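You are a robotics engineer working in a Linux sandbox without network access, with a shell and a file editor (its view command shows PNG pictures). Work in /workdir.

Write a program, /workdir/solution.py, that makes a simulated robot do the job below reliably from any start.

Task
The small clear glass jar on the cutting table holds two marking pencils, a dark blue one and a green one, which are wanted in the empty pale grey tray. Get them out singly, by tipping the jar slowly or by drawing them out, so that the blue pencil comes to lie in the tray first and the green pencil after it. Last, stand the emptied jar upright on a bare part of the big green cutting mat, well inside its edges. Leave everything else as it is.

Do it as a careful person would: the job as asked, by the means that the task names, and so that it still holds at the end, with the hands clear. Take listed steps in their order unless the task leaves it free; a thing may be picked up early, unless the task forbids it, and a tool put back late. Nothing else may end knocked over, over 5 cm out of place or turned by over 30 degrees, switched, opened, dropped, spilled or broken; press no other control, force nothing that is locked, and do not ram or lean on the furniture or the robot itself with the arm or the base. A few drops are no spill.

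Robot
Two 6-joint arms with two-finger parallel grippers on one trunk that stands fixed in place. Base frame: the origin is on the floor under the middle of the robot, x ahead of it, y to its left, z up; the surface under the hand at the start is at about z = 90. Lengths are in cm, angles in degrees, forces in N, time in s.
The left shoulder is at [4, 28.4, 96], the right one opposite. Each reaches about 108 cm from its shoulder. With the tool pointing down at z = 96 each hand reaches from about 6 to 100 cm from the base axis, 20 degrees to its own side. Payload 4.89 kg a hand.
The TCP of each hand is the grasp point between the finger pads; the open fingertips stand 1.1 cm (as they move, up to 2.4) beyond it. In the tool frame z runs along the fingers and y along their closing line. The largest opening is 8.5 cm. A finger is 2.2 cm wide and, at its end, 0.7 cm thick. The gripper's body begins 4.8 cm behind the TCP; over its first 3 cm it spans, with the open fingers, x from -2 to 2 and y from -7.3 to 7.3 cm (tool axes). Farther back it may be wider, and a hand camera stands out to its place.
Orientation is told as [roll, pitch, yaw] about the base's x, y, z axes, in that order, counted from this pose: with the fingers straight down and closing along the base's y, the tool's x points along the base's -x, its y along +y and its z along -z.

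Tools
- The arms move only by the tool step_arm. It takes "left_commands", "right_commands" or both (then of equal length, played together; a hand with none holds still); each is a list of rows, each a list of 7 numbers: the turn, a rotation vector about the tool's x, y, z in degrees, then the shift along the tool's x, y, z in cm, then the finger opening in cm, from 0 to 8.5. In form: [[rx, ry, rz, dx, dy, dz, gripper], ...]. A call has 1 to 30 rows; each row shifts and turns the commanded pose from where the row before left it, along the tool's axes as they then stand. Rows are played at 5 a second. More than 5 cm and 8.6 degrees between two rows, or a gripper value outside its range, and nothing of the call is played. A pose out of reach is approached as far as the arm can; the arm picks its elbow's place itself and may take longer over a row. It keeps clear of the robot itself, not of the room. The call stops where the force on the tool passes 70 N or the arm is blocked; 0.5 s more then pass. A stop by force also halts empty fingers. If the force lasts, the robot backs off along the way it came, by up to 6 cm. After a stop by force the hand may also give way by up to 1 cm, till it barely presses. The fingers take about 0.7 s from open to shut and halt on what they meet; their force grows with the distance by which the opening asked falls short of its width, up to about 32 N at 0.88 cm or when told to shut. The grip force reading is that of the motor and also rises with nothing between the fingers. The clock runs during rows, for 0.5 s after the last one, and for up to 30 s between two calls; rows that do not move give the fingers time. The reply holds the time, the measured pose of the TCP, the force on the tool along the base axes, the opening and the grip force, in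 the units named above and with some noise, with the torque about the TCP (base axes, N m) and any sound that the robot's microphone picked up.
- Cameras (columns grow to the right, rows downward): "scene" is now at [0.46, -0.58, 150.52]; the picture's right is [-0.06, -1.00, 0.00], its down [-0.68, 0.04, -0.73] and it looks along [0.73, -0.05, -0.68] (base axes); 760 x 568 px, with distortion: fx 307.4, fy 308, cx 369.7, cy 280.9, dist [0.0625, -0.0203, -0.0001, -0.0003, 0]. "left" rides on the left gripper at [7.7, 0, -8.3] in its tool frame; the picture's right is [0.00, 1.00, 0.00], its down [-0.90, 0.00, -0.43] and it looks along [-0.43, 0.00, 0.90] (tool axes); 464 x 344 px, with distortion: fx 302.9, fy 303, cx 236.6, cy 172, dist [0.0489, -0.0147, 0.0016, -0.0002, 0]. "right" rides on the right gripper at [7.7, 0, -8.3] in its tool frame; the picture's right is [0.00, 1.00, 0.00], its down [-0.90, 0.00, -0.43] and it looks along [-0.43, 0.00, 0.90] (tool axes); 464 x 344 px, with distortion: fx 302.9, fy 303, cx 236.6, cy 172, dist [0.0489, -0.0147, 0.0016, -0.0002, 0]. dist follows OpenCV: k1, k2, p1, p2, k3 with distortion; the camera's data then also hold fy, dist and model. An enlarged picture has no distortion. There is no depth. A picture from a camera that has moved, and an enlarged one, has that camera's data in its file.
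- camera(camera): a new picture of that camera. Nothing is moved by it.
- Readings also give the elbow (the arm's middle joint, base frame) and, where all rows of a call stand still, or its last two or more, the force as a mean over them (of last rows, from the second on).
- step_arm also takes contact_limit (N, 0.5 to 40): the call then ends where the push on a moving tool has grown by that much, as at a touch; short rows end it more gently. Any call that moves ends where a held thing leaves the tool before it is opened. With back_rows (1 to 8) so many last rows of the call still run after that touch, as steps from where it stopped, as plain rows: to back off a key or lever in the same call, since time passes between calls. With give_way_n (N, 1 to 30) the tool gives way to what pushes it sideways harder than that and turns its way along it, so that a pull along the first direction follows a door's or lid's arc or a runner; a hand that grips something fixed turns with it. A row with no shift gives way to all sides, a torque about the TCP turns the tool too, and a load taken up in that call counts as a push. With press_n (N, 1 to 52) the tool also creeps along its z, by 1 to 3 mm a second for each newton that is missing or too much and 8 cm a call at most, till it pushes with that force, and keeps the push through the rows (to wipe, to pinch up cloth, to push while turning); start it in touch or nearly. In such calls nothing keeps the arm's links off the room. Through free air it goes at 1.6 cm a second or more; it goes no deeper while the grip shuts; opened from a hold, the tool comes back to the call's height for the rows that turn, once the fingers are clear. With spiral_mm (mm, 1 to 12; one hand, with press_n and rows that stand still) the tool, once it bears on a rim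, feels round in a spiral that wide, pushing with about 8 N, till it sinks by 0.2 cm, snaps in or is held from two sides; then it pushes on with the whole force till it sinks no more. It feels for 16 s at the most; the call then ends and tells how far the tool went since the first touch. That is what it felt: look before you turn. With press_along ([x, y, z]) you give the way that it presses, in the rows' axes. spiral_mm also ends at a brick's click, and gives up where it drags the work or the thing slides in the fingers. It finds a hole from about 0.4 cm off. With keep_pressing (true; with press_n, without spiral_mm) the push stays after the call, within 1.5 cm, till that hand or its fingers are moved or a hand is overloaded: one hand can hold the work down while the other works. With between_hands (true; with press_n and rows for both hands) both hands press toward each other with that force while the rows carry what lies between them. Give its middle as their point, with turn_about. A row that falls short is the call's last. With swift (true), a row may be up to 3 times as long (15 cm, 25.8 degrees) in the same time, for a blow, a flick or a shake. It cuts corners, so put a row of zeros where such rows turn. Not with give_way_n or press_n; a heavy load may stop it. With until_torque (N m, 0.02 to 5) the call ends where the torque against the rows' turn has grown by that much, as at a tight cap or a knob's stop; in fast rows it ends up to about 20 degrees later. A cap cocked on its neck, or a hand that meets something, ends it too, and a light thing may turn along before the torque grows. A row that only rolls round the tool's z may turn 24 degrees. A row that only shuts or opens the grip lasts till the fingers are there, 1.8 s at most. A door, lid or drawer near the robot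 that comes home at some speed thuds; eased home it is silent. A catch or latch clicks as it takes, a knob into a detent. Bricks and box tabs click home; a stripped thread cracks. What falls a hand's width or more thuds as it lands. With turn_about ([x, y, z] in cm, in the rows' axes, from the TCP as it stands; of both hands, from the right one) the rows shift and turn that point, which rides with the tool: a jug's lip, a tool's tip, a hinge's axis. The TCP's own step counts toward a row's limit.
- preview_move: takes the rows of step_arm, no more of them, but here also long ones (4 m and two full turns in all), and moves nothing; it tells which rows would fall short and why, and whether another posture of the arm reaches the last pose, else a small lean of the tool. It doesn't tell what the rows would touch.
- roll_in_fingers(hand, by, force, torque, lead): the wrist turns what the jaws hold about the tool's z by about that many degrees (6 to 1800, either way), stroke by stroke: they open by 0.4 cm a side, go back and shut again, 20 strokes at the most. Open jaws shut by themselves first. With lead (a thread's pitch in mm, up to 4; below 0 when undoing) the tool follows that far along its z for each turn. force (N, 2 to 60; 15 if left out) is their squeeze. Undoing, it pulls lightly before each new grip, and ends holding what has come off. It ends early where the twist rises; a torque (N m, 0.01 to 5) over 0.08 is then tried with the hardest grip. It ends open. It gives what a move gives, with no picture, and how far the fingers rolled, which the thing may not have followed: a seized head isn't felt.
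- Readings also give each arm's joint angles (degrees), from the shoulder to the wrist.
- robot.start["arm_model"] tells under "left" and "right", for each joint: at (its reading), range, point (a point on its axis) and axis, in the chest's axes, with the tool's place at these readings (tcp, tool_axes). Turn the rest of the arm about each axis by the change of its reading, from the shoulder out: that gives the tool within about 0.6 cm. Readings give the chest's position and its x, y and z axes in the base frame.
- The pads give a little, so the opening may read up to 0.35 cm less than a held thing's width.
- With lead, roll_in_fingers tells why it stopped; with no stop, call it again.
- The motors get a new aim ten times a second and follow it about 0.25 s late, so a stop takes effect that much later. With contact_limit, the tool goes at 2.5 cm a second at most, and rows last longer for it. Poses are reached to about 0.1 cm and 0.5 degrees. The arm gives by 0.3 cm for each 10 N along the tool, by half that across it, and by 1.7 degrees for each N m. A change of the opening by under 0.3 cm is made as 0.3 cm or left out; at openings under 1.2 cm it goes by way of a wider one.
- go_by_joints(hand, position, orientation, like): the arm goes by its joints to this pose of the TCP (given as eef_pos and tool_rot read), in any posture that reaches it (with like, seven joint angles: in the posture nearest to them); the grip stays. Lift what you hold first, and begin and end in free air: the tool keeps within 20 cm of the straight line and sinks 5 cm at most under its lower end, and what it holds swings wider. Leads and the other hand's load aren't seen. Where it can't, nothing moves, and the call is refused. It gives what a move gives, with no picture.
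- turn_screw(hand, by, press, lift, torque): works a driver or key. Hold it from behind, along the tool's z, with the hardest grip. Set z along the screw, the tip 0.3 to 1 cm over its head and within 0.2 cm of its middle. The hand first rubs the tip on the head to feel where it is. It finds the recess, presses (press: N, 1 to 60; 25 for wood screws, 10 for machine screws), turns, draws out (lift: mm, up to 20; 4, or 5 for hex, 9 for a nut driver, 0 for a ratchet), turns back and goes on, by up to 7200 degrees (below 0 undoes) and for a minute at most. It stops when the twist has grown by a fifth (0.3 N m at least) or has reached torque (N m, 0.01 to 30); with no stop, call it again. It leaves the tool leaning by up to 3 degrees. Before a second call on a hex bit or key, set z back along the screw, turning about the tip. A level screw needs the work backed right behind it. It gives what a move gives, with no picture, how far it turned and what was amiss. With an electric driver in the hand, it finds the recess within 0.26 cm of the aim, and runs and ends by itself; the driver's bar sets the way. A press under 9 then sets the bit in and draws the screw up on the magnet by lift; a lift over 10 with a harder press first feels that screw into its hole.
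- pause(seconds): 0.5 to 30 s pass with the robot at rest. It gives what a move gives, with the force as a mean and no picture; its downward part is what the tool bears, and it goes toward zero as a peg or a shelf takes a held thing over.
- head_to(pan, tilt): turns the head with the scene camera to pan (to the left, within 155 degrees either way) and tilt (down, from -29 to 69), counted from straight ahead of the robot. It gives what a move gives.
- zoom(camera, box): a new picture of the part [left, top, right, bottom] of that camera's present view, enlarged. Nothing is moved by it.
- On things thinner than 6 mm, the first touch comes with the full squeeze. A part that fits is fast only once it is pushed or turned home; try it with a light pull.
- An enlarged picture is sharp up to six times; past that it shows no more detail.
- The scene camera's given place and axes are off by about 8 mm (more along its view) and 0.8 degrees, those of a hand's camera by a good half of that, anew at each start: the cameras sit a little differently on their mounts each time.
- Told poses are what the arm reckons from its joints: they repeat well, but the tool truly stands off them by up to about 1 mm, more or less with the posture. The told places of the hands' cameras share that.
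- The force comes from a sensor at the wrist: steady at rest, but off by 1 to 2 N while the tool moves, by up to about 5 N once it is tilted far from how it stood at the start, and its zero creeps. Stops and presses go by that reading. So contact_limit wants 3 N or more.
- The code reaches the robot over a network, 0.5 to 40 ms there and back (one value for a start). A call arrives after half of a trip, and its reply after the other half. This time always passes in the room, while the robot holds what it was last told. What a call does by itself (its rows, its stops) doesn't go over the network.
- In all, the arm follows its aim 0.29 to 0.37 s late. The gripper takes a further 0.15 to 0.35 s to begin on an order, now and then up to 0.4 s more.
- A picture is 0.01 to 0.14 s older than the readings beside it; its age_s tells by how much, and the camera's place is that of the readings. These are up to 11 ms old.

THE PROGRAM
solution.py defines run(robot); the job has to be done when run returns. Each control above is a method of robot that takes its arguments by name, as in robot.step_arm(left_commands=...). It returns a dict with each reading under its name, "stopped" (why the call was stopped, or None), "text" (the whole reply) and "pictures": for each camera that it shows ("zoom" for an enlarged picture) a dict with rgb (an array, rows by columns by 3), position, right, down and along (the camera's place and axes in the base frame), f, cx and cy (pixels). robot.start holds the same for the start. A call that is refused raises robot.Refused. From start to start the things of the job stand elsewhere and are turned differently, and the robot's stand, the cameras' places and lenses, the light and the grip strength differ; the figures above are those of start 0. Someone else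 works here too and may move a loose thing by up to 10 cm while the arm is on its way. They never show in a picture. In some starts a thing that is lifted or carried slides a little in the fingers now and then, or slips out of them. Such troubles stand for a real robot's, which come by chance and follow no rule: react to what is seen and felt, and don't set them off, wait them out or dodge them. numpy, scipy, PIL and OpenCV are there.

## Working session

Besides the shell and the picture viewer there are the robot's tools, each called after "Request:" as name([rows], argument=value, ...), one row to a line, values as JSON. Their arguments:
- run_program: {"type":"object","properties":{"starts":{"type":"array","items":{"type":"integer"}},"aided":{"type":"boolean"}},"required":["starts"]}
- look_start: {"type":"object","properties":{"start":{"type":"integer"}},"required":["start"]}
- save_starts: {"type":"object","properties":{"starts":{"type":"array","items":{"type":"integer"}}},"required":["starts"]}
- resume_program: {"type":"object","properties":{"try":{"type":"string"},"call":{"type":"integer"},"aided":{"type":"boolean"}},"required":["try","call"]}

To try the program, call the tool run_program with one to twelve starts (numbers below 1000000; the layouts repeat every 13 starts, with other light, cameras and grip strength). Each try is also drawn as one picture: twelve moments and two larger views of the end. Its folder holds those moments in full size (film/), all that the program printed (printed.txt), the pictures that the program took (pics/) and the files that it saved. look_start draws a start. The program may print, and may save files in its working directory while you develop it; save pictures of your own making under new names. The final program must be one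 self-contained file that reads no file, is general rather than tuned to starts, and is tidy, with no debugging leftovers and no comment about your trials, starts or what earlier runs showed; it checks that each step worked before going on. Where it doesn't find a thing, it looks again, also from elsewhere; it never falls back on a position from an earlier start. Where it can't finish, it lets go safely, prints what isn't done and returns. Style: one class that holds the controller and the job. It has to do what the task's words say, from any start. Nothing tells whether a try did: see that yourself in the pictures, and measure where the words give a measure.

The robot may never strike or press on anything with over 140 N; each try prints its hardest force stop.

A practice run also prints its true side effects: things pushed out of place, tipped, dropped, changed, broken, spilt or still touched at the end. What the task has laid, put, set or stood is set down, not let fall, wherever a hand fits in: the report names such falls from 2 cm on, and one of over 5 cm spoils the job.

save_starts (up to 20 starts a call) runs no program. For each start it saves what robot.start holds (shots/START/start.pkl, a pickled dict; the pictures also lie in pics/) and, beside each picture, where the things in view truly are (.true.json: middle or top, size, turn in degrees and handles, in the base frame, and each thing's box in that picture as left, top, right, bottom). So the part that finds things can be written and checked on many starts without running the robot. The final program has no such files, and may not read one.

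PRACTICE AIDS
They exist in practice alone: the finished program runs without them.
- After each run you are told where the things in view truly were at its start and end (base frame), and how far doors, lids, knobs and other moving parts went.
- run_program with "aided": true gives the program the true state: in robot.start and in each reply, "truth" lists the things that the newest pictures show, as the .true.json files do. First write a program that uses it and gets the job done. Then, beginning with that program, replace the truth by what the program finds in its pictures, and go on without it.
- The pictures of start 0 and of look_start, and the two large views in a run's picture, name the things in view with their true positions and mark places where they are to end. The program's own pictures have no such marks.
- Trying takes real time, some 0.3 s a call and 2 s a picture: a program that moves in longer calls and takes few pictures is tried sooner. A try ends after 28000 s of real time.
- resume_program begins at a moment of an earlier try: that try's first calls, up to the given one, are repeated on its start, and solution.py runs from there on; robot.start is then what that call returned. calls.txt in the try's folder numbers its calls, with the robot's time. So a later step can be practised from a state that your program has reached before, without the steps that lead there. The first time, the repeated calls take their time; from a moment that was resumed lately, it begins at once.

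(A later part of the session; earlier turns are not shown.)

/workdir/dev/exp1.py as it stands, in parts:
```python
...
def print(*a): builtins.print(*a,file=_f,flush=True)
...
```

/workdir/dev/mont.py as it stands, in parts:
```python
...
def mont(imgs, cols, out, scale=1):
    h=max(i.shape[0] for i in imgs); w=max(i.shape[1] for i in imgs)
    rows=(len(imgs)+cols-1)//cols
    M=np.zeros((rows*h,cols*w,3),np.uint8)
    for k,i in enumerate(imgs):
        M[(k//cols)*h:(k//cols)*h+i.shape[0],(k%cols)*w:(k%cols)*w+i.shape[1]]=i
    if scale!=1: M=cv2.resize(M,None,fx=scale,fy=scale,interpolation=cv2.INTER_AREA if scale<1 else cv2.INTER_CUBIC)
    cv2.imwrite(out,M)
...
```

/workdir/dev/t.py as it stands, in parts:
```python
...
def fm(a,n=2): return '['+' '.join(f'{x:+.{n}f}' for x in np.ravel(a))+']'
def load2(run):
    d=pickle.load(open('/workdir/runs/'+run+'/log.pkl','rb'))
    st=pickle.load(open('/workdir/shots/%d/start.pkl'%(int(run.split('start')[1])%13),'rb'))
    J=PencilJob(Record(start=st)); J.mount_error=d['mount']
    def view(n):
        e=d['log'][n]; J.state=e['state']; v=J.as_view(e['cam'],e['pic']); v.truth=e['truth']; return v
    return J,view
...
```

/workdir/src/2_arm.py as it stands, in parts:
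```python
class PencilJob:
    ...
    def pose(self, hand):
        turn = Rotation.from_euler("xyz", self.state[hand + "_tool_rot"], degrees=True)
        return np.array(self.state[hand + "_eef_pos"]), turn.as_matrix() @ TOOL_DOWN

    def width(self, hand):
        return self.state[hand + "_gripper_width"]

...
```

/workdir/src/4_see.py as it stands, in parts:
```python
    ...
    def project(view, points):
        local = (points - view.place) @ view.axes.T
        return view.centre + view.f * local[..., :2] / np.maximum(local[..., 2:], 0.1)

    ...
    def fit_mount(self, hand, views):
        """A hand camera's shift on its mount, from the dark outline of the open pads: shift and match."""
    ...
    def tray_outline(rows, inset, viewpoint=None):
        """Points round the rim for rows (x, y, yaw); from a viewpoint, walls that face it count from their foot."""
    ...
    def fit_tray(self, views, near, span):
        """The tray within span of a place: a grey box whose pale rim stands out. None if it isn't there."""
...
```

```bash
cd /workdir/runs; tail -25 009_start112/dbg.txt | cut -c1-260; echo; tail -14 009_start117/dbg.txt | cut -c1-260; grep -h fit_mount 009*/dbg.txt | cut -c1-120
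```

```text
   move (right, ([36.02 -6.34 101.35], R(0,0)), ([58.71 -12.17 101.35], R(0,0)), ([82.00 -10.00 101.35], R(0,0))) = True t=321.3 w=6.80 at [82.05 -9.98 101.42] 
  > lower (right, ([82.00 -10.00 95.55], R(0,0)))
          TRUTH pencil jar [82.0, -10.0, 96.0] -123.0 0
     move (right, ([82.02 -9.99 97.55], R(0,0))) = True t=324.0 w=6.80 at [81.99 -9.97 97.55] 
          TRUTH pencil jar [82.0, -10.0, 94.8] -123.0 0
     move (right, ([82.00 -10.00 95.55], R(0,0))) = False t=326.4 w=6.80 at [82.00 -9.98 96.33] stopped in row 9 (right hand): the force on the tool changed by as much as was asked; the commanded pose now lies on the row's line, as far along as the tool got
  < lower  = 0.78 
   jaws (right, 8.50) = None t=327.8 w=8.53 at [82.00 -9.97 96.33] 
   move (right, ([82.00 -9.97 112.00], R(0,-0))) = False t=327.8 w=8.53 at [82.00 -9.97 96.33] 
< stand_jar  = None 
> let_go (right)
   move (right, ([82.00 -9.97 112.00], R(0,-0))) = False t=327.8 w=8.53 at [82.00 -9.97 96.33] 
< let_go  = None 
> find_jar (right)
  > look_around (right, [82.00 -9.97 90.00])
     move (right, ([82.00 -9.97 112.00], R(0,-0))) = False t=327.8 w=8.53 at [82.00 -9.97 96.33] 
     jaws (right, 8.50) = None t=327.8 w=8.53 at [82.00 -9.97 96.33] 
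     move (right, ([82.00 -9.97 112.00], R(0,-0))) = False t=327.8 w=8.53 at [82.00 -9.97 96.33] 
  < look_around  = () 
   move (right, ([82.00 -9.97 112.00], R(0,-0))) = False t=327.8 w=8.53 at [82.00 -9.97 96.33] 
> let_go (left)
< let_go  = None 
> let_go (right)
   move (right, ([82.00 -9.97 112.00], R(0,-0))) = False t=327.8 w=8.53 at [82.00 -9.97 96.33] 
< let_go  = None 

   move (right, ([83.98 -19.48 112.00], R(0,-0))) = False t=316.0 w=8.51 at [83.98 -19.48 96.26] 
< let_go  = None 
> find_jar (right)
  > look_around (right, [83.98 -19.48 90.00])
     move (right, ([83.98 -19.48 112.00], R(0,-0))) = False t=316.0 w=8.51 at [83.98 -19.48 96.26] 
     jaws (right, 8.50) = None t=316.0 w=8.51 at [83.98 -19.48 96.26] 
     move (right, ([83.98 -19.48 112.00], R(0,-0))) = False t=316.0 w=8.51 at [83.98 -19.48 96.26] 
  < look_around  = () 
   move (right, ([83.98 -19.48 112.00], R(0,-0))) = False t=316.0 w=8.51 at [83.98 -19.48 96.26] 
> let_go (left)
< let_go  = None 
> let_go (right)
   move (right, ([83.98 -19.48 112.00], R(0,-0))) = False t=316.0 w=8.51 at [83.98 -19.48 96.26] 
< let_go  = None 
 fit_mount (left, (view, view, view)) = ([-0.52 0.29 -0.45], 0.51) 
 fit_mount (right, (view, view, view)) = ([-0.42 0.29 0.36], 0.56) 
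 fit_mount (left, (view, view, view)) = ([0.42 0.30 -0.04], 0.52) 
 fit_mount (right, (view, view, view)) = ([0.39 0.12 -0.13], 0.58) 
 fit_mount (left, (view, view, view)) = ([0.03 0.12 0.12], 0.47) 
 fit_mount (left, (view, view, view)) = ([0.06 -0.06 0.09], 0.60) 
 fit_mount (right, (view, view, view)) = ([-0.06 0.22 0.34], 0.58) 
 fit_mount (left, (view, view, view)) = ([0.16 0.27 0.66], 0.55) 
 fit_mount (right, (view, view, view)) = ([0.61 -0.06 -1.35], 0.59) 
 fit_mount (left, (view, view, view)) = ([0.00 -0.10 0.62], 0.53) 
 fit_mount (right, (view, view, view)) = ([-0.07 0.00 0.24], 0.54) 
 fit_mount (left, (view, view, view)) = ([-0.24 0.44 -0.05], 0.50) 
 fit_mount (left, (view, view, view)) = ([-0.24 0.38 -0.08], 0.60) 
 fit_mount (right, (view, view, view)) = ([-0.37 0.12 -1.18], 0.56) 
 fit_mount (left, (view, view, view)) = ([-0.15 -0.09 0.45], 0.60) 
 fit_mount (right, (view, view, view)) = ([0.05 0.66 0.07], 0.61) 
 fit_mount (left, (view, view, view)) = ([-0.15 -0.19 -0.13], 0.51) 
 fit_mount (right, (view, view, view)) = ([0.27 0.32 -0.02], 0.57) 
 fit_mount (left, (view, view, view)) = ([-0.03 0.33 0.30], 0.54) 
 fit_mount (right, (view, view, view)) = ([0.12 0.18 0.69], 0.57) 
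 fit_mount (left, (view, view, view)) = ([0.14 0.10 -0.65], 0.56) 
 fit_mount (right, (view, view, view)) = ([0.30 -0.10 -0.09], 0.57) 
 fit_mount (left, (view, view, view)) = ([0.24 -0.09 0.39], 0.60) 
 fit_mount (right, (view, view, view)) = ([-0.31 0.12 0.30], 0.60) 
 fit_mount (left, (view, view, view)) = ([-0.21 -0.20 -0.11], 0.55) 
 fit_mount (right, (view, view, view)) = ([0.01 0.08 -0.52], 0.54) 
```

```bash
cd /workdir/runs; cat > ../dev/sh.sh <<'EOF'
#!/bin/bash
# short trace of a run
grep -v "^ *pic\|look_around\|fit_pencils\| jaws (.*8.50\|> lower\|let_go\|craft mat" $1/dbg.txt | grep -v " move .* = True" | sed 's/(view, view, view)/V3/; s/{colour=/{/; s/ axis=\[0.00 0.00 1.00\]//g' | sed -E 's/(pencil_offset|lies_in_tray) \(.*\) =/\1 =/' | cut -c1-${2:-170}
EOF
chmod +x ../dev/sh.sh; ../dev/sh.sh 009_start116
```

```text
      TRUTH marking pencil [43.6, -6.5, 97.5] -79.0 0
      TRUTH tea tray [46.1, 18.3, 93.0] -165.0 0
      TRUTH marking pencil [41.8, -3.6, 97.5] 71.0 0
      TRUTH pencil jar [42.7, -5.0, 94.5] -179.0 0
 fit_tray ((view), [50.00 0.00 90.00], 32) = {centre=[46.92 17.13 90.35] yaw=14.25 fill=0.95 match=0.69} 
 fit_mount (left, V3) = ([-0.24 0.44 -0.05], 0.50) 
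 fit_mount (left, V3) = ([-0.24 0.38 -0.08], 0.60) 
> find_jar (left)
   fit_jar ((view), [50.00 0.00 90.00], 26) = {base=[43.12 -6.25 90.00] match=0.54} 
   fit_jar (V3, [43.12 -6.25 90.00], 12) = {base=[42.94 -5.06 90.00] match=0.40} 
< find_jar  = V3 
> find_pencil (left, blue, [42.94 -5.06 90.00])
   fit_jar (V3, [43.76 -6.54 90.70], 3.40) = {base=[42.89 -5.04 90.00] match=0.42} 
   fit_jar (V3, [38.99 -16.01 90.70], 3.40) = None 
   lies_in_tray = False 
   see_pencil (V3, blue, [42.94 -5.06 90.00]) = {blue middle=[43.80 -6.40 96.85] axis=[0.01 0.02 1.00] steep=True match=0.84} 
   lies_in_tray = False 
   fit_jar (V3, [42.20 -3.63 90.70], 3.40) = {base=[42.89 -5.07 90.00] match=0.41} 
   see_pencil (V3, green, [43.80 -6.40 96.85]) = {green middle=[42.14 -3.58 96.85] axis=[-0.01 0.01 1.00] steep=True match=0.92} 
< find_pencil  = {blue middle=[43.80 -6.40 96.85] axis=[0.01 0.02 1.00] steep=True match=0.84} 
 lies_in_tray = False 
> take_pencil (left, {blue middle=[43.80 -6.40 96.85] axis=[0.01 0.02 1.00] steep=True match=0.84})
   jaws (left, 2.50) = None t=94.5 w=2.51 at [52.39 -6.97 112.04] 
   pencil_offset = 0.14 
   pencil_offset = 0.08 
  < lower  = 0.02 
   pencil_offset = -0.08 
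        TRUTH marking pencil [43.6, -6.6, 97.5] -80.0 1
   jaws (left, 0.00) = None t=106.2 w=1.08 at [44.87 -5.76 102.66] 
        TRUTH marking pencil [43.7, -6.3, 112.8] -80.0 1
< take_pencil  = True 
> lay_pencil (left, {blue middle=[43.84 -6.47 96.85] axis=[0.01 0.02 1.00] steep=True match=0.84})
        TRUTH marking pencil [53.6, 18.8, 116.2] -77.0 86
   fit_tray ((view), [46.92 17.13 90.35], 12) = {centre=[43.44 17.56 90.35] yaw=13.50 fill=0.86 match=0.28} 
   lies_in_tray = False 
   lies_in_tray = False 
        TRUTH marking pencil [50.2, 19.2, 105.2] -78.0 86
   fit_tray ((view), [43.44 17.56 90.35], 12) = {centre=[42.14 17.29 90.35] yaw=13.88 fill=0.82 match=0.37} 
   lies_in_tray = False 
   lies_in_tray = False 
        TRUTH marking pencil [50.1, 19.2, 110.2] -78.0 86
        TRUTH marking pencil [48.8, 19.0, 116.2] -78.0 86
   fit_tray ((view), [42.14 17.29 90.35], 12) = {centre=[46.39 18.23 90.35] yaw=14.25 fill=0.97 match=0.40} 
   lies_in_tray = False 
   lies_in_tray = False 
        TRUTH marking pencil [53.0, 19.9, 105.1] -78.0 86
   fit_tray ((view), [46.39 18.23 90.35], 12) = {centre=[46.24 18.27 90.35] yaw=14.25 fill=0.95 match=0.38} 
   lies_in_tray = False 
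   lies_in_tray = False 
        TRUTH marking pencil [50.8, 18.3, 100.2] -77.0 86
          TRUTH marking pencil [50.9, 18.5, 93.5] -77.0 86
          TRUTH tea tray [46.1, 18.3, 93.0] -165.0 0
          TRUTH marking pencil [41.8, -3.6, 97.5] 71.0 0
          TRUTH pencil jar [42.7, -5.0, 94.5] -179.0 0
          TRUTH marking pencil [50.9, 18.3, 91.5] -77.0 86
  < lower  = 0.05 
        TRUTH marking pencil [50.8, 18.3, 90.9] -76.0 90
   jaws (left, 2.20) = None t=133.4 w=2.16 at [45.95 17.05 93.30] 
< lay_pencil  = None 
> find_pencil (left, blue, [45.91 17.14 111.99])
   fit_tray (V3, [46.24 18.27 90.35], 12) = {centre=[46.48 18.44 90.35] yaw=14.25 fill=0.91 match=0.48} 
   lies_in_tray = False 
   lies_in_tray = False 
   lies_in_tray = True 
   lies_in_tray = False 
   fit_jar (V3, [47.57 25.75 90.70], 3.40) = None 
   lies_in_tray = False 
   see_pencil (V3, blue, [45.91 17.14 111.99]) = {blue middle=[51.73 18.41 90.60] axis=[0.97 0.24 0.00] steep=False match=0.81} 
   lies_in_tray = False 
   fit_jar (V3, [56.90 7.28 90.70], 3.40) = None 
   lies_in_tray = False 
   see_pencil (V3, green, [51.73 18.41 90.60]) = None 
< find_pencil  = {blue middle=[51.73 18.41 90.60] axis=[0.97 0.24 0.00] steep=False match=0.81} 
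 lies_in_tray = True 
> find_pencil (left, green, [42.89 -5.07 90.00])
   fit_jar (V3, [38.74 -5.09 90.70], 3.40) = None 
   lies_in_tray = False 
   fit_jar (V3, [41.91 -3.80 90.70], 3.40) = {base=[42.79 -4.99 90.00] match=0.44} 
   see_pencil (V3, green, [42.89 -5.07 90.00]) = {green middle=[42.04 -3.67 96.85] axis=[0.02 0.02 1.00] steep=True match=0.93} 
   see_pencil (V3, blue, [42.04 -3.67 96.85]) = None 
< find_pencil  = {green middle=[42.04 -3.67 96.85] axis=[0.02 0.02 1.00] steep=True match=0.93} 
 lies_in_tray = False 
> take_pencil (left, {green middle=[42.04 -3.67 96.85] axis=[0.02 0.02 1.00] steep=True match=0.93})
   jaws (left, 2.50) = None t=170.7 w=2.48 at [50.20 -6.93 111.98] 
   pencil_offset = 0.06 
   pencil_offset = -0.06 
  < lower  = 0.07 
   pencil_offset = -0.04 
        TRUTH marking pencil [41.8, -3.7, 97.5] 79.0 1
   jaws (left, 0.00) = None t=182.4 w=1.08 at [43.34 -3.24 102.68] 
        TRUTH marking pencil [41.9, -3.4, 112.8] 80.0 1
< take_pencil  = True 
> lay_pencil (left, {green middle=[42.03 -3.61 96.85] axis=[0.02 0.02 1.00] steep=True match=0.93})
        TRUTH marking pencil [53.1, 20.2, 116.1] 103.0 87
   fit_tray ((view), [46.48 18.44 90.35], 12) = {centre=[43.39 17.52 90.35] yaw=13.88 fill=0.96 match=0.34} 
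   lies_in_tray = True 
   lies_in_tray = False 
        TRUTH marking pencil [49.9, 19.3, 105.0] 102.0 86
   fit_tray ((view), [43.39 17.52 90.35], 12) = {centre=[42.18 17.26 90.35] yaw=13.88 fill=0.84 match=0.37} 
   lies_in_tray = True 
   lies_in_tray = False 
        TRUTH marking pencil [49.9, 19.3, 110.0] 102.0 86
        TRUTH marking pencil [48.8, 18.9, 116.1] 103.0 87
   fit_tray ((view), [42.18 17.26 90.35], 12) = {centre=[43.21 17.47 90.35] yaw=13.88 fill=0.97 match=0.36} 
   lies_in_tray = True 
   lies_in_tray = False 
        TRUTH marking pencil [49.8, 19.1, 105.1] 103.0 87
        TRUTH tea tray [46.1, 18.3, 93.0] -165.0 0
   fit_tray ((view), [43.21 17.47 90.35], 12) = {centre=[42.08 17.22 90.35] yaw=14.25 fill=0.82 match=0.37} 
   lies_in_tray = True 
   lies_in_tray = False 
        TRUTH marking pencil [49.8, 19.1, 110.0] 103.0 87
        TRUTH pencil jar [42.7, -5.0, 94.5] -179.0 0
        TRUTH marking pencil [49.8, 19.1, 110.0] 102.0 87
        TRUTH marking pencil [50.8, 18.3, 90.9] -76.0 90
   fit_tray ((view), [42.08 17.22 90.35], 12) = {centre=[46.41 18.23 90.35] yaw=14.25 fill=0.97 match=0.40} 
   lies_in_tray = True 
   lies_in_tray = False 
        TRUTH marking pencil [53.1, 19.9, 105.0] 103.0 86
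   fit_tray ((view), [46.41 18.23 90.35], 12) = {centre=[42.73 17.39 90.35] yaw=14.25 fill=0.96 match=0.33} 
   lies_in_tray = True 
   lies_in_tray = False 
        TRUTH marking pencil [53.0, 19.9, 110.0] 103.0 86
        TRUTH marking pencil [49.4, 19.1, 116.0] 103.0 86
   fit_tray ((view), [42.73 17.39 90.35], 12) = {centre=[42.92 17.37 90.35] yaw=13.88 fill=0.97 match=0.36} 
   lies_in_tray = True 
   lies_in_tray = False 
        TRUTH marking pencil [49.6, 18.9, 105.1] 102.0 87
   fit_tray ((view), [42.92 17.37 90.35], 12) = {centre=[42.06 17.18 90.35] yaw=14.25 fill=0.82 match=0.37} 
   lies_in_tray = True 
   lies_in_tray = False 
        TRUTH marking pencil [49.6, 18.9, 110.1] 102.0 87
        TRUTH marking pencil [48.7, 18.9, 116.0] 103.0 86
   fit_tray ((view), [42.06 17.18 90.35], 12) = {centre=[43.04 17.37 90.35] yaw=14.25 fill=0.98 match=0.37} 
   lies_in_tray = True 
   lies_in_tray = False 
        TRUTH marking pencil [49.7, 19.0, 105.0] 103.0 86
   fit_tray ((view), [43.04 17.37 90.35], 12) = {centre=[42.04 17.23 90.35] yaw=13.88 fill=0.83 match=0.37} 
   lies_in_tray = True 
   lies_in_tray = False 
        TRUTH marking pencil [49.7, 19.0, 110.1] 103.0 86
        TRUTH tea tray [46.1, 18.3, 93.0] -165.0 0
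        TRUTH marking pencil [48.7, 18.9, 116.0] 102.0 86
        TRUTH pencil jar [42.7, -5.0, 94.5] -179.0 0
   fit_tray ((view), [42.04 17.23 90.35], 12) = {centre=[43.00 17.42 90.35] yaw=13.50 fill=0.98 match=0.37} 
   lies_in_tray = True 
   lies_in_tray = False 
        TRUTH marking pencil [49.7, 19.0, 105.0] 102.0 87
        TRUTH marking pencil [50.8, 18.3, 90.9] -76.0 90
   fit_tray ((view), [43.00 17.42 90.35], 12) = {centre=[42.15 17.18 90.35] yaw=14.25 fill=0.82 match=0.37} 
   lies_in_tray = True 
   lies_in_tray = False 
< lay_pencil  = None 
        TRUTH marking pencil [49.7, 19.0, 110.0] 102.0 87
        TRUTH marking pencil [41.9, -3.6, 112.9] 80.0 1
          TRUTH marking pencil [41.7, -3.8, 99.5] 79.0 1
          TRUTH marking pencil [41.7, -3.7, 97.5] 79.0 1
  < lower  = 0.10 
        TRUTH marking pencil [41.8, -3.9, 97.5] 79.0 0
   jaws (left, 2.20) = None t=238.9 w=2.16 at [43.32 -3.33 102.72] 
> find_pencil (left, green, [42.03 -3.61 96.85])
   fit_jar (V3, [41.89 -4.02 90.70], 3.40) = {base=[42.83 -5.08 90.00] match=0.47} 
   fit_jar (V3, [34.63 -1.32 90.70], 3.40) = None 
   lies_in_tray = False 
   see_pencil (V3, green, [42.03 -3.61 96.85]) = {green middle=[41.98 -3.83 96.85] axis=[0.01 0.03 1.00] steep=True match=0.93} 
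   see_pencil (V3, blue, [41.98 -3.83 96.85]) = None 
< find_pencil  = {green middle=[41.98 -3.83 96.85] axis=[0.01 0.03 1.00] steep=True match=0.93} 
 lies_in_tray = False 
> take_pencil (left, {green middle=[41.98 -3.83 96.85] axis=[0.01 0.03 1.00] steep=True match=0.93})
   jaws (left, 2.50) = None t=260.1 w=2.48 at [49.92 0.05 111.99] 
   pencil_offset = -0.12 
   pencil_offset = -0.04 
  < lower  = 0.06 
   pencil_offset = -0.04 
        TRUTH marking pencil [41.9, -3.9, 97.5] 80.0 0
   jaws (left, 0.00) = None t=272.1 w=1.08 at [42.60 -2.63 102.67] 
        TRUTH marking pencil [42.1, -3.5, 112.8] 80.0 0
< take_pencil  = True 
> lay_pencil (left, {green middle=[41.94 -3.81 96.85] axis=[0.01 0.03 1.00] steep=True match=0.93})
        TRUTH marking pencil [48.8, 18.8, 116.4] 96.0 87
        TRUTH tea tray [46.1, 18.3, 93.0] -165.0 0
   fit_tray ((view), [42.15 17.18 90.35], 12) = {centre=[43.14 17.37 90.35] yaw=14.25 fill=0.97 match=0.35} 
   lies_in_tray = True 
   lies_in_tray = False 
        TRUTH marking pencil [49.8, 19.1, 105.3] 96.0 87
        TRUTH pencil jar [42.7, -5.0, 94.5] -179.0 0
   fit_tray ((view), [43.14 17.37 90.35], 12) = {centre=[42.06 17.21 90.35] yaw=14.25 fill=0.84 match=0.37} 
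   lies_in_tray = True 
   lies_in_tray = False 
        TRUTH marking pencil [49.8, 19.1, 110.3] 96.0 87
        TRUTH marking pencil [50.8, 18.3, 90.9] -76.0 90
        TRUTH marking pencil [48.7, 18.9, 116.4] 96.0 87
   fit_tray ((view), [42.06 17.21 90.35], 12) = {centre=[43.06 17.33 90.35] yaw=13.88 fill=0.98 match=0.38} 
   lies_in_tray = True 
   lies_in_tray = False 
        TRUTH marking pencil [49.7, 19.0, 105.2] 95.0 87
   fit_tray ((view), [43.06 17.33 90.35], 12) = {centre=[42.12 17.22 90.35] yaw=14.25 fill=0.82 match=0.37} 
   lies_in_tray = True 
   lies_in_tray = False 
        TRUTH marking pencil [49.7, 19.0, 110.4] 95.0 87
        TRUTH marking pencil [48.8, 18.9, 116.3] 96.0 87
   fit_tray ((view), [42.12 17.22 90.35], 12) = {centre=[43.03 17.39 90.35] yaw=13.50 fill=0.97 match=0.37} 
   lies_in_tray = True 
   lies_in_tray = False 
        TRUTH marking pencil [49.7, 19.0, 105.4] 96.0 87
   fit_tray ((view), [43.03 17.39 90.35], 12) = {centre=[42.10 17.21 90.35] yaw=14.25 fill=0.82 match=0.37} 
   lies_in_tray = True 
   lies_in_tray = False 
        TRUTH marking pencil [49.7, 19.0, 110.3] 96.0 87
        TRUTH marking pencil [48.8, 18.9, 116.3] 95.0 87
   fit_tray ((view), [42.10 17.21 90.35], 12) = {centre=[43.08 17.40 90.35] yaw=13.88 fill=0.98 match=0.37} 
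   lies_in_tray = True 
   lies_in_tray = False 
        TRUTH marking pencil [49.7, 18.9, 105.4] 95.0 87
        TRUTH tea tray [46.1, 18.3, 93.0] -165.0 0
   fit_tray ((view), [43.08 17.40 90.35], 12) = {centre=[42.07 17.19 90.35] yaw=14.25 fill=0.82 match=0.37} 
   lies_in_tray = True 
   lies_in_tray = False 
        TRUTH marking pencil [49.7, 18.9, 110.3] 95.0 87
        TRUTH pencil jar [42.7, -5.0, 94.5] -179.0 0
        TRUTH marking pencil [48.8, 18.9, 116.2] 96.0 87
        TRUTH marking pencil [50.8, 18.3, 90.9] -76.0 90
   fit_tray ((view), [42.07 17.19 90.35], 12) = {centre=[43.20 17.42 90.35] yaw=14.25 fill=0.97 match=0.35} 
   lies_in_tray = True 
   lies_in_tray = False 
        TRUTH marking pencil [49.8, 19.1, 105.3] 96.0 87
   fit_tray ((view), [43.20 17.42 90.35], 12) = {centre=[42.05 17.25 90.35] yaw=13.88 fill=0.84 match=0.37} 
   lies_in_tray = True 
   lies_in_tray = False 
        TRUTH marking pencil [49.8, 19.1, 110.3] 96.0 87
        TRUTH marking pencil [48.7, 18.9, 116.3] 95.0 87
   fit_tray ((view), [42.05 17.25 90.35], 12) = {centre=[43.02 17.37 90.35] yaw=14.25 fill=0.98 match=0.38} 
   lies_in_tray = True 
   lies_in_tray = False 
        TRUTH marking pencil [49.7, 19.1, 105.3] 96.0 87
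   fit_tray ((view), [43.02 17.37 90.35], 12) = {centre=[42.09 17.24 90.35] yaw=13.88 fill=0.84 match=0.37} 
   lies_in_tray = True 
   lies_in_tray = False 
< lay_pencil  = None 
        TRUTH marking pencil [49.6, 19.1, 110.3] 96.0 87
        TRUTH marking pencil [41.8, -3.9, 112.8] 80.0 0
          TRUTH marking pencil [41.9, -3.9, 99.5] 80.0 0
          TRUTH marking pencil [42.0, -3.9, 97.6] 80.0 0
  < lower  = 0.11 
        TRUTH tea tray [46.1, 18.3, 93.0] -165.0 0
        TRUTH marking pencil [42.0, -4.3, 97.5] 81.0 2
        TRUTH pencil jar [42.7, -5.0, 94.5] -179.0 0
   jaws (left, 2.20) = None t=331.6 w=2.24 at [42.70 -2.61 102.71] 
        TRUTH marking pencil [42.0, -4.1, 97.5] 81.0 1
> find_pencil (left, green, [41.94 -3.81 96.85])
          TRUTH marking pencil [50.8, 18.3, 90.9] -76.0 90
          TRUTH marking pencil [42.0, -4.1, 97.5] 81.0 2
          TRUTH marking pencil [42.0, -4.2, 97.5] 81.0 2
          TRUTH marking pencil [42.0, -4.0, 97.5] 81.0 1
   lies_in_tray = False 
   fit_jar (V3, [42.35 -4.07 90.70], 3.40) = {base=[42.91 -4.94 90.00] match=0.41} 
   see_pencil (V3, green, [41.94 -3.81 96.85]) = {green middle=[42.31 -3.99 96.85] axis=[-0.01 0.01 1.00] steep=True match=0.93} 
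   lies_in_tray = False 
   see_pencil (V3, blue, [42.31 -3.99 96.85]) = None 
< find_pencil  = {green middle=[42.31 -3.99 96.85] axis=[-0.01 0.01 1.00] steep=True match=0.93} 
 lies_in_tray = False 
> take_pencil (left, {green middle=[42.31 -3.99 96.85] axis=[-0.01 0.01 1.00] steep=True match=0.93})
   jaws (left, 2.50) = None t=355.0 w=2.48 at [47.91 2.57 112.01] 
   pencil_offset = -0.04 
   pencil_offset = -0.12 
  < lower  = 0.06 
   pencil_offset = -0.08 
        TRUTH marking pencil [42.2, -4.1, 97.5] 80.0 1
   jaws (left, 0.00) = None t=367.0 w=1.16 at [42.29 -2.70 102.61] 
        TRUTH marking pencil [42.0, -4.0, 112.9] 80.0 0
< take_pencil  = True 
> lay_pencil (left, {green middle=[42.19 -3.98 96.85] axis=[-0.01 0.01 1.00] steep=True match=0.93})
        TRUTH marking pencil [35.6, 15.0, 116.2] 136.0 85
        TRUTH marking pencil [35.6, 15.6, 116.2] 153.0 86
   fit_tray ((view), [42.09 17.24 90.35], 12) = {centre=[46.02 18.44 90.35] yaw=13.50 fill=0.89 match=0.38} 
   lies_in_tray = True 
   lies_in_tray = False 
        TRUTH marking pencil [47.4, 21.7, 107.0] 78.0 64
        TRUTH tea tray [46.1, 18.3, 93.0] -165.0 0
        TRUTH marking pencil [52.6, 20.0, 105.2] -28.0 86
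        TRUTH pencil jar [42.7, -5.0, 94.5] -179.0 0
   fit_tray ((view), [46.02 18.44 90.35], 12) = {centre=[46.21 18.27 90.35] yaw=14.25 fill=0.94 match=0.38} 
   lies_in_tray = True 
   lies_in_tray = False 
        TRUTH marking pencil [46.2, 19.5, 100.2] -29.0 86
          TRUTH marking pencil [50.8, 18.3, 90.9] -76.0 90
          TRUTH marking pencil [46.2, 19.5, 93.5] -31.0 86
          TRUTH marking pencil [46.1, 19.5, 91.6] -31.0 86
  < lower  = 0.04 
        TRUTH marking pencil [46.2, 18.9, 90.9] -77.0 90
   jaws (left, 2.20) = None t=400.9 w=2.19 at [41.25 18.32 93.31] 
< lay_pencil  = None 
> find_pencil (left, green, [41.30 18.31 111.99])
   fit_tray (V3, [46.21 18.27 90.35], 12) = {centre=[46.54 18.39 90.35] yaw=14.25 fill=0.93 match=0.44} 
   lies_in_tray = True 
   lies_in_tray = False 
   lies_in_tray = True 
   lies_in_tray = True 
   fit_jar (V3, [49.80 19.40 90.70], 3.40) = None 
   lies_in_tray = False 
   see_pencil (V3, green, [41.30 18.31 111.99]) = {green middle=[47.14 18.96 90.62] axis=[0.98 0.21 0.00] steep=False match=0.99} 
   fit_jar (V3, [49.77 25.93 90.70], 3.40) = None 
   lies_in_tray = False 
   fit_jar (V3, [49.94 25.98 90.70], 3.40) = None 
   lies_in_tray = False 
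   lies_in_tray = True 
   see_pencil (V3, blue, [47.14 18.96 90.62]) = {blue middle=[51.85 18.38 90.61] axis=[-0.97 -0.23 0.00] steep=False match=0.79} 
< find_pencil  = {green middle=[47.14 18.96 90.62] axis=[0.98 0.21 0.00] steep=False match=0.99} 
 lies_in_tray = True 
 fit_mount (right, V3) = ([-0.37 0.12 -1.18], 0.56) 
> find_jar (right)
   fit_jar (V3, [42.91 -4.94 90.00], 12) = {base=[42.79 -5.19 90.00] match=0.48} 
< find_jar  = V3 
> find_mat ()
< find_mat  = view 
> take_jar (right, [77.00 -15.00 90.30])
   fit_jar ((view), [42.79 -5.19 90.00], 11) = {base=[42.85 -5.13 90.00] match=0.50} 
   fit_jar ((view), [42.85 -5.13 90.00], 11) = {base=[42.73 -5.25 90.00] match=0.58} 
  < lower  = 0.06 
        TRUTH pencil jar [42.7, -5.3, 94.5] -180.0 0
   jaws (right, 0.00) = None t=501.6 w=6.48 at [42.73 -5.27 95.97] 
< take_jar  = True 
> stand_jar (right, [77.00 -15.00 90.30], arr)
   plan_carry ([77.00 -15.00 90.30], arr) = ([57.95 -16.86 90.15], 4.50) 
        TRUTH pencil jar [76.8, -15.2, 99.4] -180.0 0
          TRUTH pencil jar [76.9, -15.1, 96.0] -180.0 0
          TRUTH pencil jar [76.9, -15.0, 94.8] -180.0 0
     move (right, ([77.00 -15.00 95.47], R(-0,-0))) = False t=513.8 w=6.48 at [76.98 -14.97 96.30] stopped in row 9 (right hand): the force on the tool changed by as much
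  < lower  = 0.83 
        TRUTH tea tray [46.1, 18.3, 93.0] -165.0 0
< stand_jar  = None 
> find_jar (right)
   fit_jar (V3, [76.97 -14.87 90.00], 12) = {base=[77.03 -15.12 90.00] match=0.49} 
< find_jar  = V3 
> find_mat ()
< find_mat  = view 
```

```bash
cd /workdir/dev; export OMP_NUM_THREADS=1 OPENBLAS_NUM_THREADS=1; cat mont.py; grep -n "^ *pic\|fit_tray\|fit_mount" ../runs/009_start116/dbg.txt | cut -c1-140 | head -48; cat > v1.py <<'EOF'
from t import *
J,view=load2('009_start116')
ims=[]
for i in (1,2,3,4,5,6): ims.append(view(i).rgb[...,::-1])
cv2.imwrite('a.png',np.vstack([np.hstack(ims[:3]),np.hstack(ims[3:])]))
EOF
python3 v1.py
```

```text
import cv2, numpy as np, sys
def mont(imgs, cols, out, scale=1):
    h=max(i.shape[0] for i in imgs); w=max(i.shape[1] for i in imgs)
    rows=(len(imgs)+cols-1)//cols
    M=np.zeros((rows*h,cols*w,3),np.uint8)
    for k,i in enumerate(imgs):
        M[(k//cols)*h:(k//cols)*h+i.shape[0],(k%cols)*w:(k%cols)*w+i.shape[1]]=i
    if scale!=1: M=cv2.resize(M,None,fx=scale,fy=scale,interpolation=cv2.INTER_AREA if scale<1 else cv2.INTER_CUBIC)
    cv2.imwrite(out,M)
if __name__=='__main__':
    mont([cv2.imread(f) for f in sys.argv[4:]],int(sys.argv[2]),sys.argv[1],float(sys.argv[3]))
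8:pic 0 scene
9: fit_tray ((view), [50.00 0.00 90.00], 32) = {centre=[46.92 17.13 90.35] yaw=14.25 fill=0.95 match=0.69} 
14:  pic 1 left
16:  pic 2 left
18:  pic 3 left
20: fit_mount (left, (view, view, view)) = ([-0.24 0.44 -0.05], 0.50) 
24:  pic 4 left
26:  pic 5 left
28:  pic 6 left
30: fit_mount (left, (view, view, view)) = ([-0.24 0.38 -0.08], 0.60) 
33:  pic 7 scene
38:    pic 8 left
40:    pic 9 left
42:    pic 10 left
50:    pic 11 left
52:    pic 12 left
54:    pic 13 left
71:  pic 14 left
74:  pic 15 left
81:  pic 16 left
91:  pic 17 left
92:   fit_tray ((view), [46.92 17.13 90.35], 12) = {centre=[43.44 17.56 90.35] yaw=13.50 fill=0.86 match=0.28} 
97:  pic 18 left
98:   fit_tray ((view), [43.44 17.56 90.35], 12) = {centre=[42.14 17.29 90.35] yaw=13.88 fill=0.82 match=0.37} 
105:  pic 19 left
106:   fit_tray ((view), [42.14 17.29 90.35], 12) = {centre=[46.39 18.23 90.35] yaw=14.25 fill=0.97 match=0.40} 
111:  pic 20 left
112:   fit_tray ((view), [46.39 18.23 90.35], 12) = {centre=[46.24 18.27 90.35] yaw=14.25 fill=0.95 match=0.38} 
137:    pic 21 left
139:    pic 22 left
141:    pic 23 left
143:   fit_tray ((view, view, view), [46.24 18.27 90.35], 12) = {centre=[46.48 18.44 90.35] yaw=14.25 fill=0.91 match=0.48} 
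163:    pic 24 left
165:    pic 25 left
168:    pic 26 left
183:  pic 27 left
186:  pic 28 left
193:  pic 29 left
203:  pic 30 left
204:   fit_tray ((view), [46.48 18.44 90.35], 12) = {centre=[43.39 17.52 90.35] yaw=13.88 fill=0.96 match=0.34} 
209:  pic 31 left
210:   fit_tray ((view), [43.39 17.52 90.35], 12) = {centre=[42.18 17.26 90.35] yaw=13.88 fill=0.84 match=0.37} 
217:  pic 32 left
218:   fit_tray ((view), [42.18 17.26 90.35], 12) = {centre=[43.21 17.47 90.35] yaw=13.88 fill=0.97 match=0.36} 
223:  pic 33 left
225:   fit_tray ((view), [43.21 17.47 90.35], 12) = {centre=[42.08 17.22 90.35] yaw=14.25 fill=0.82 match=0.37} 
235:  pic 34 left
236:   fit_tray ((view), [42.08 17.22 90.35], 12) = {centre=[46.41 18.23 90.35] yaw=14.25 fill=0.97 match=0.40} 
```

View /workdir/dev/a.png

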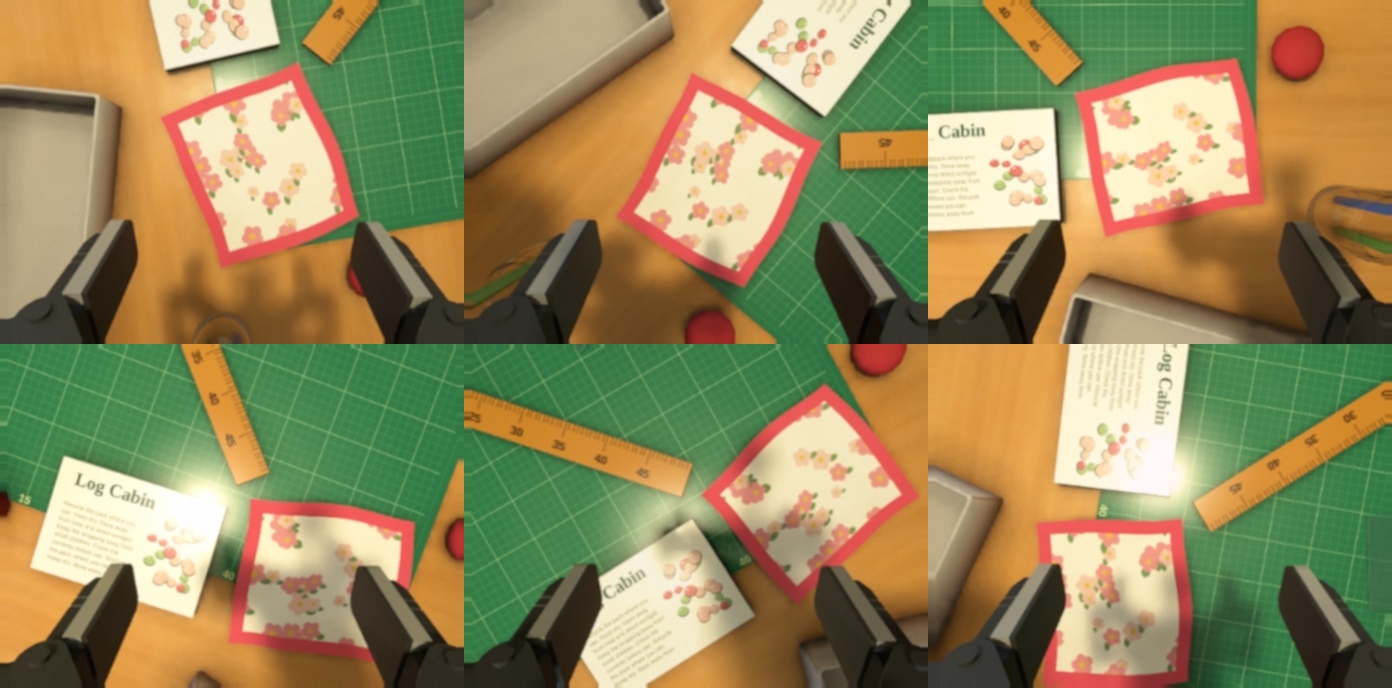

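```bash
cd /workdir/dev; export OMP_NUM_THREADS=1 OPENBLAS_NUM_THREADS=1; cat > v1.py <<'EOF'
from t import *
J,view=load2('009_start116')
ims=[]
for i in (17,18,19,20,35,30):
    v=view(i); im=v.rgb[...,::-1].copy()
    tr=J.fit_tray([v],[46,18],12)
    for row,c in (([46.1,18.3,15],(0,255,0)),([*tr.centre[:2],tr.yaw],(0,0,255))):
        for p in J.project(v,J.tray_outline(np.array([row],float),0.17)[0]): cv2.circle(im,tuple(p.astype(int).tolist()),2,c,-1)
    ims.append(im)
mont(ims,3,'a.png')
J,view=load2('009_start113'); ims=[]
for ids in ((1,2,3),(4,5,6)):
    J.mount_error={}
    vs=[view(i) for i in ids]; sh,m=J.fit_mount('left',vs); v=vs[-1]; place,tool=J.pose('left')
    edges = np.array([[(-1.2, 0, -1.5), (-1.2, 0, 0.4)], [(-0.7, 0, 0.95), (0.5, 0, 0.95)],
                          [(1.0, 0.15, 0.95), (1.0, 0.55, 0.95)], [(1.0, 0.7, 0.65), (1.0, 0.7, 0.15)]])+[0,J.width('left')/2,0]
    edges = np.concatenate([edges, edges[:, ::-1] * [1, -1, 1]])
    pts=J.project(v,edges@tool.T+place-sh@v.axes)
    im=cv2.resize(np.mean([x.rgb for x in vs],0).astype(np.uint8)[190:,:,::-1],None,fx=3,fy=3,interpolation=cv2.INTER_CUBIC)
    for a,b in (pts-[0,190]+0.5)*3-0.5: cv2.line(im,tuple(a.round().astype(int).tolist()),tuple(b.round().astype(int).tolist()),(255,0,255),1)
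    ims.append(im); print(fm(sh),m)
mont(ims,1,'b.png')
EOF
python3 v1.py
```

```text
[+0.03 +0.12 +0.12] 0.47354126
[+0.06 -0.06 +0.09] 0.6037997
```

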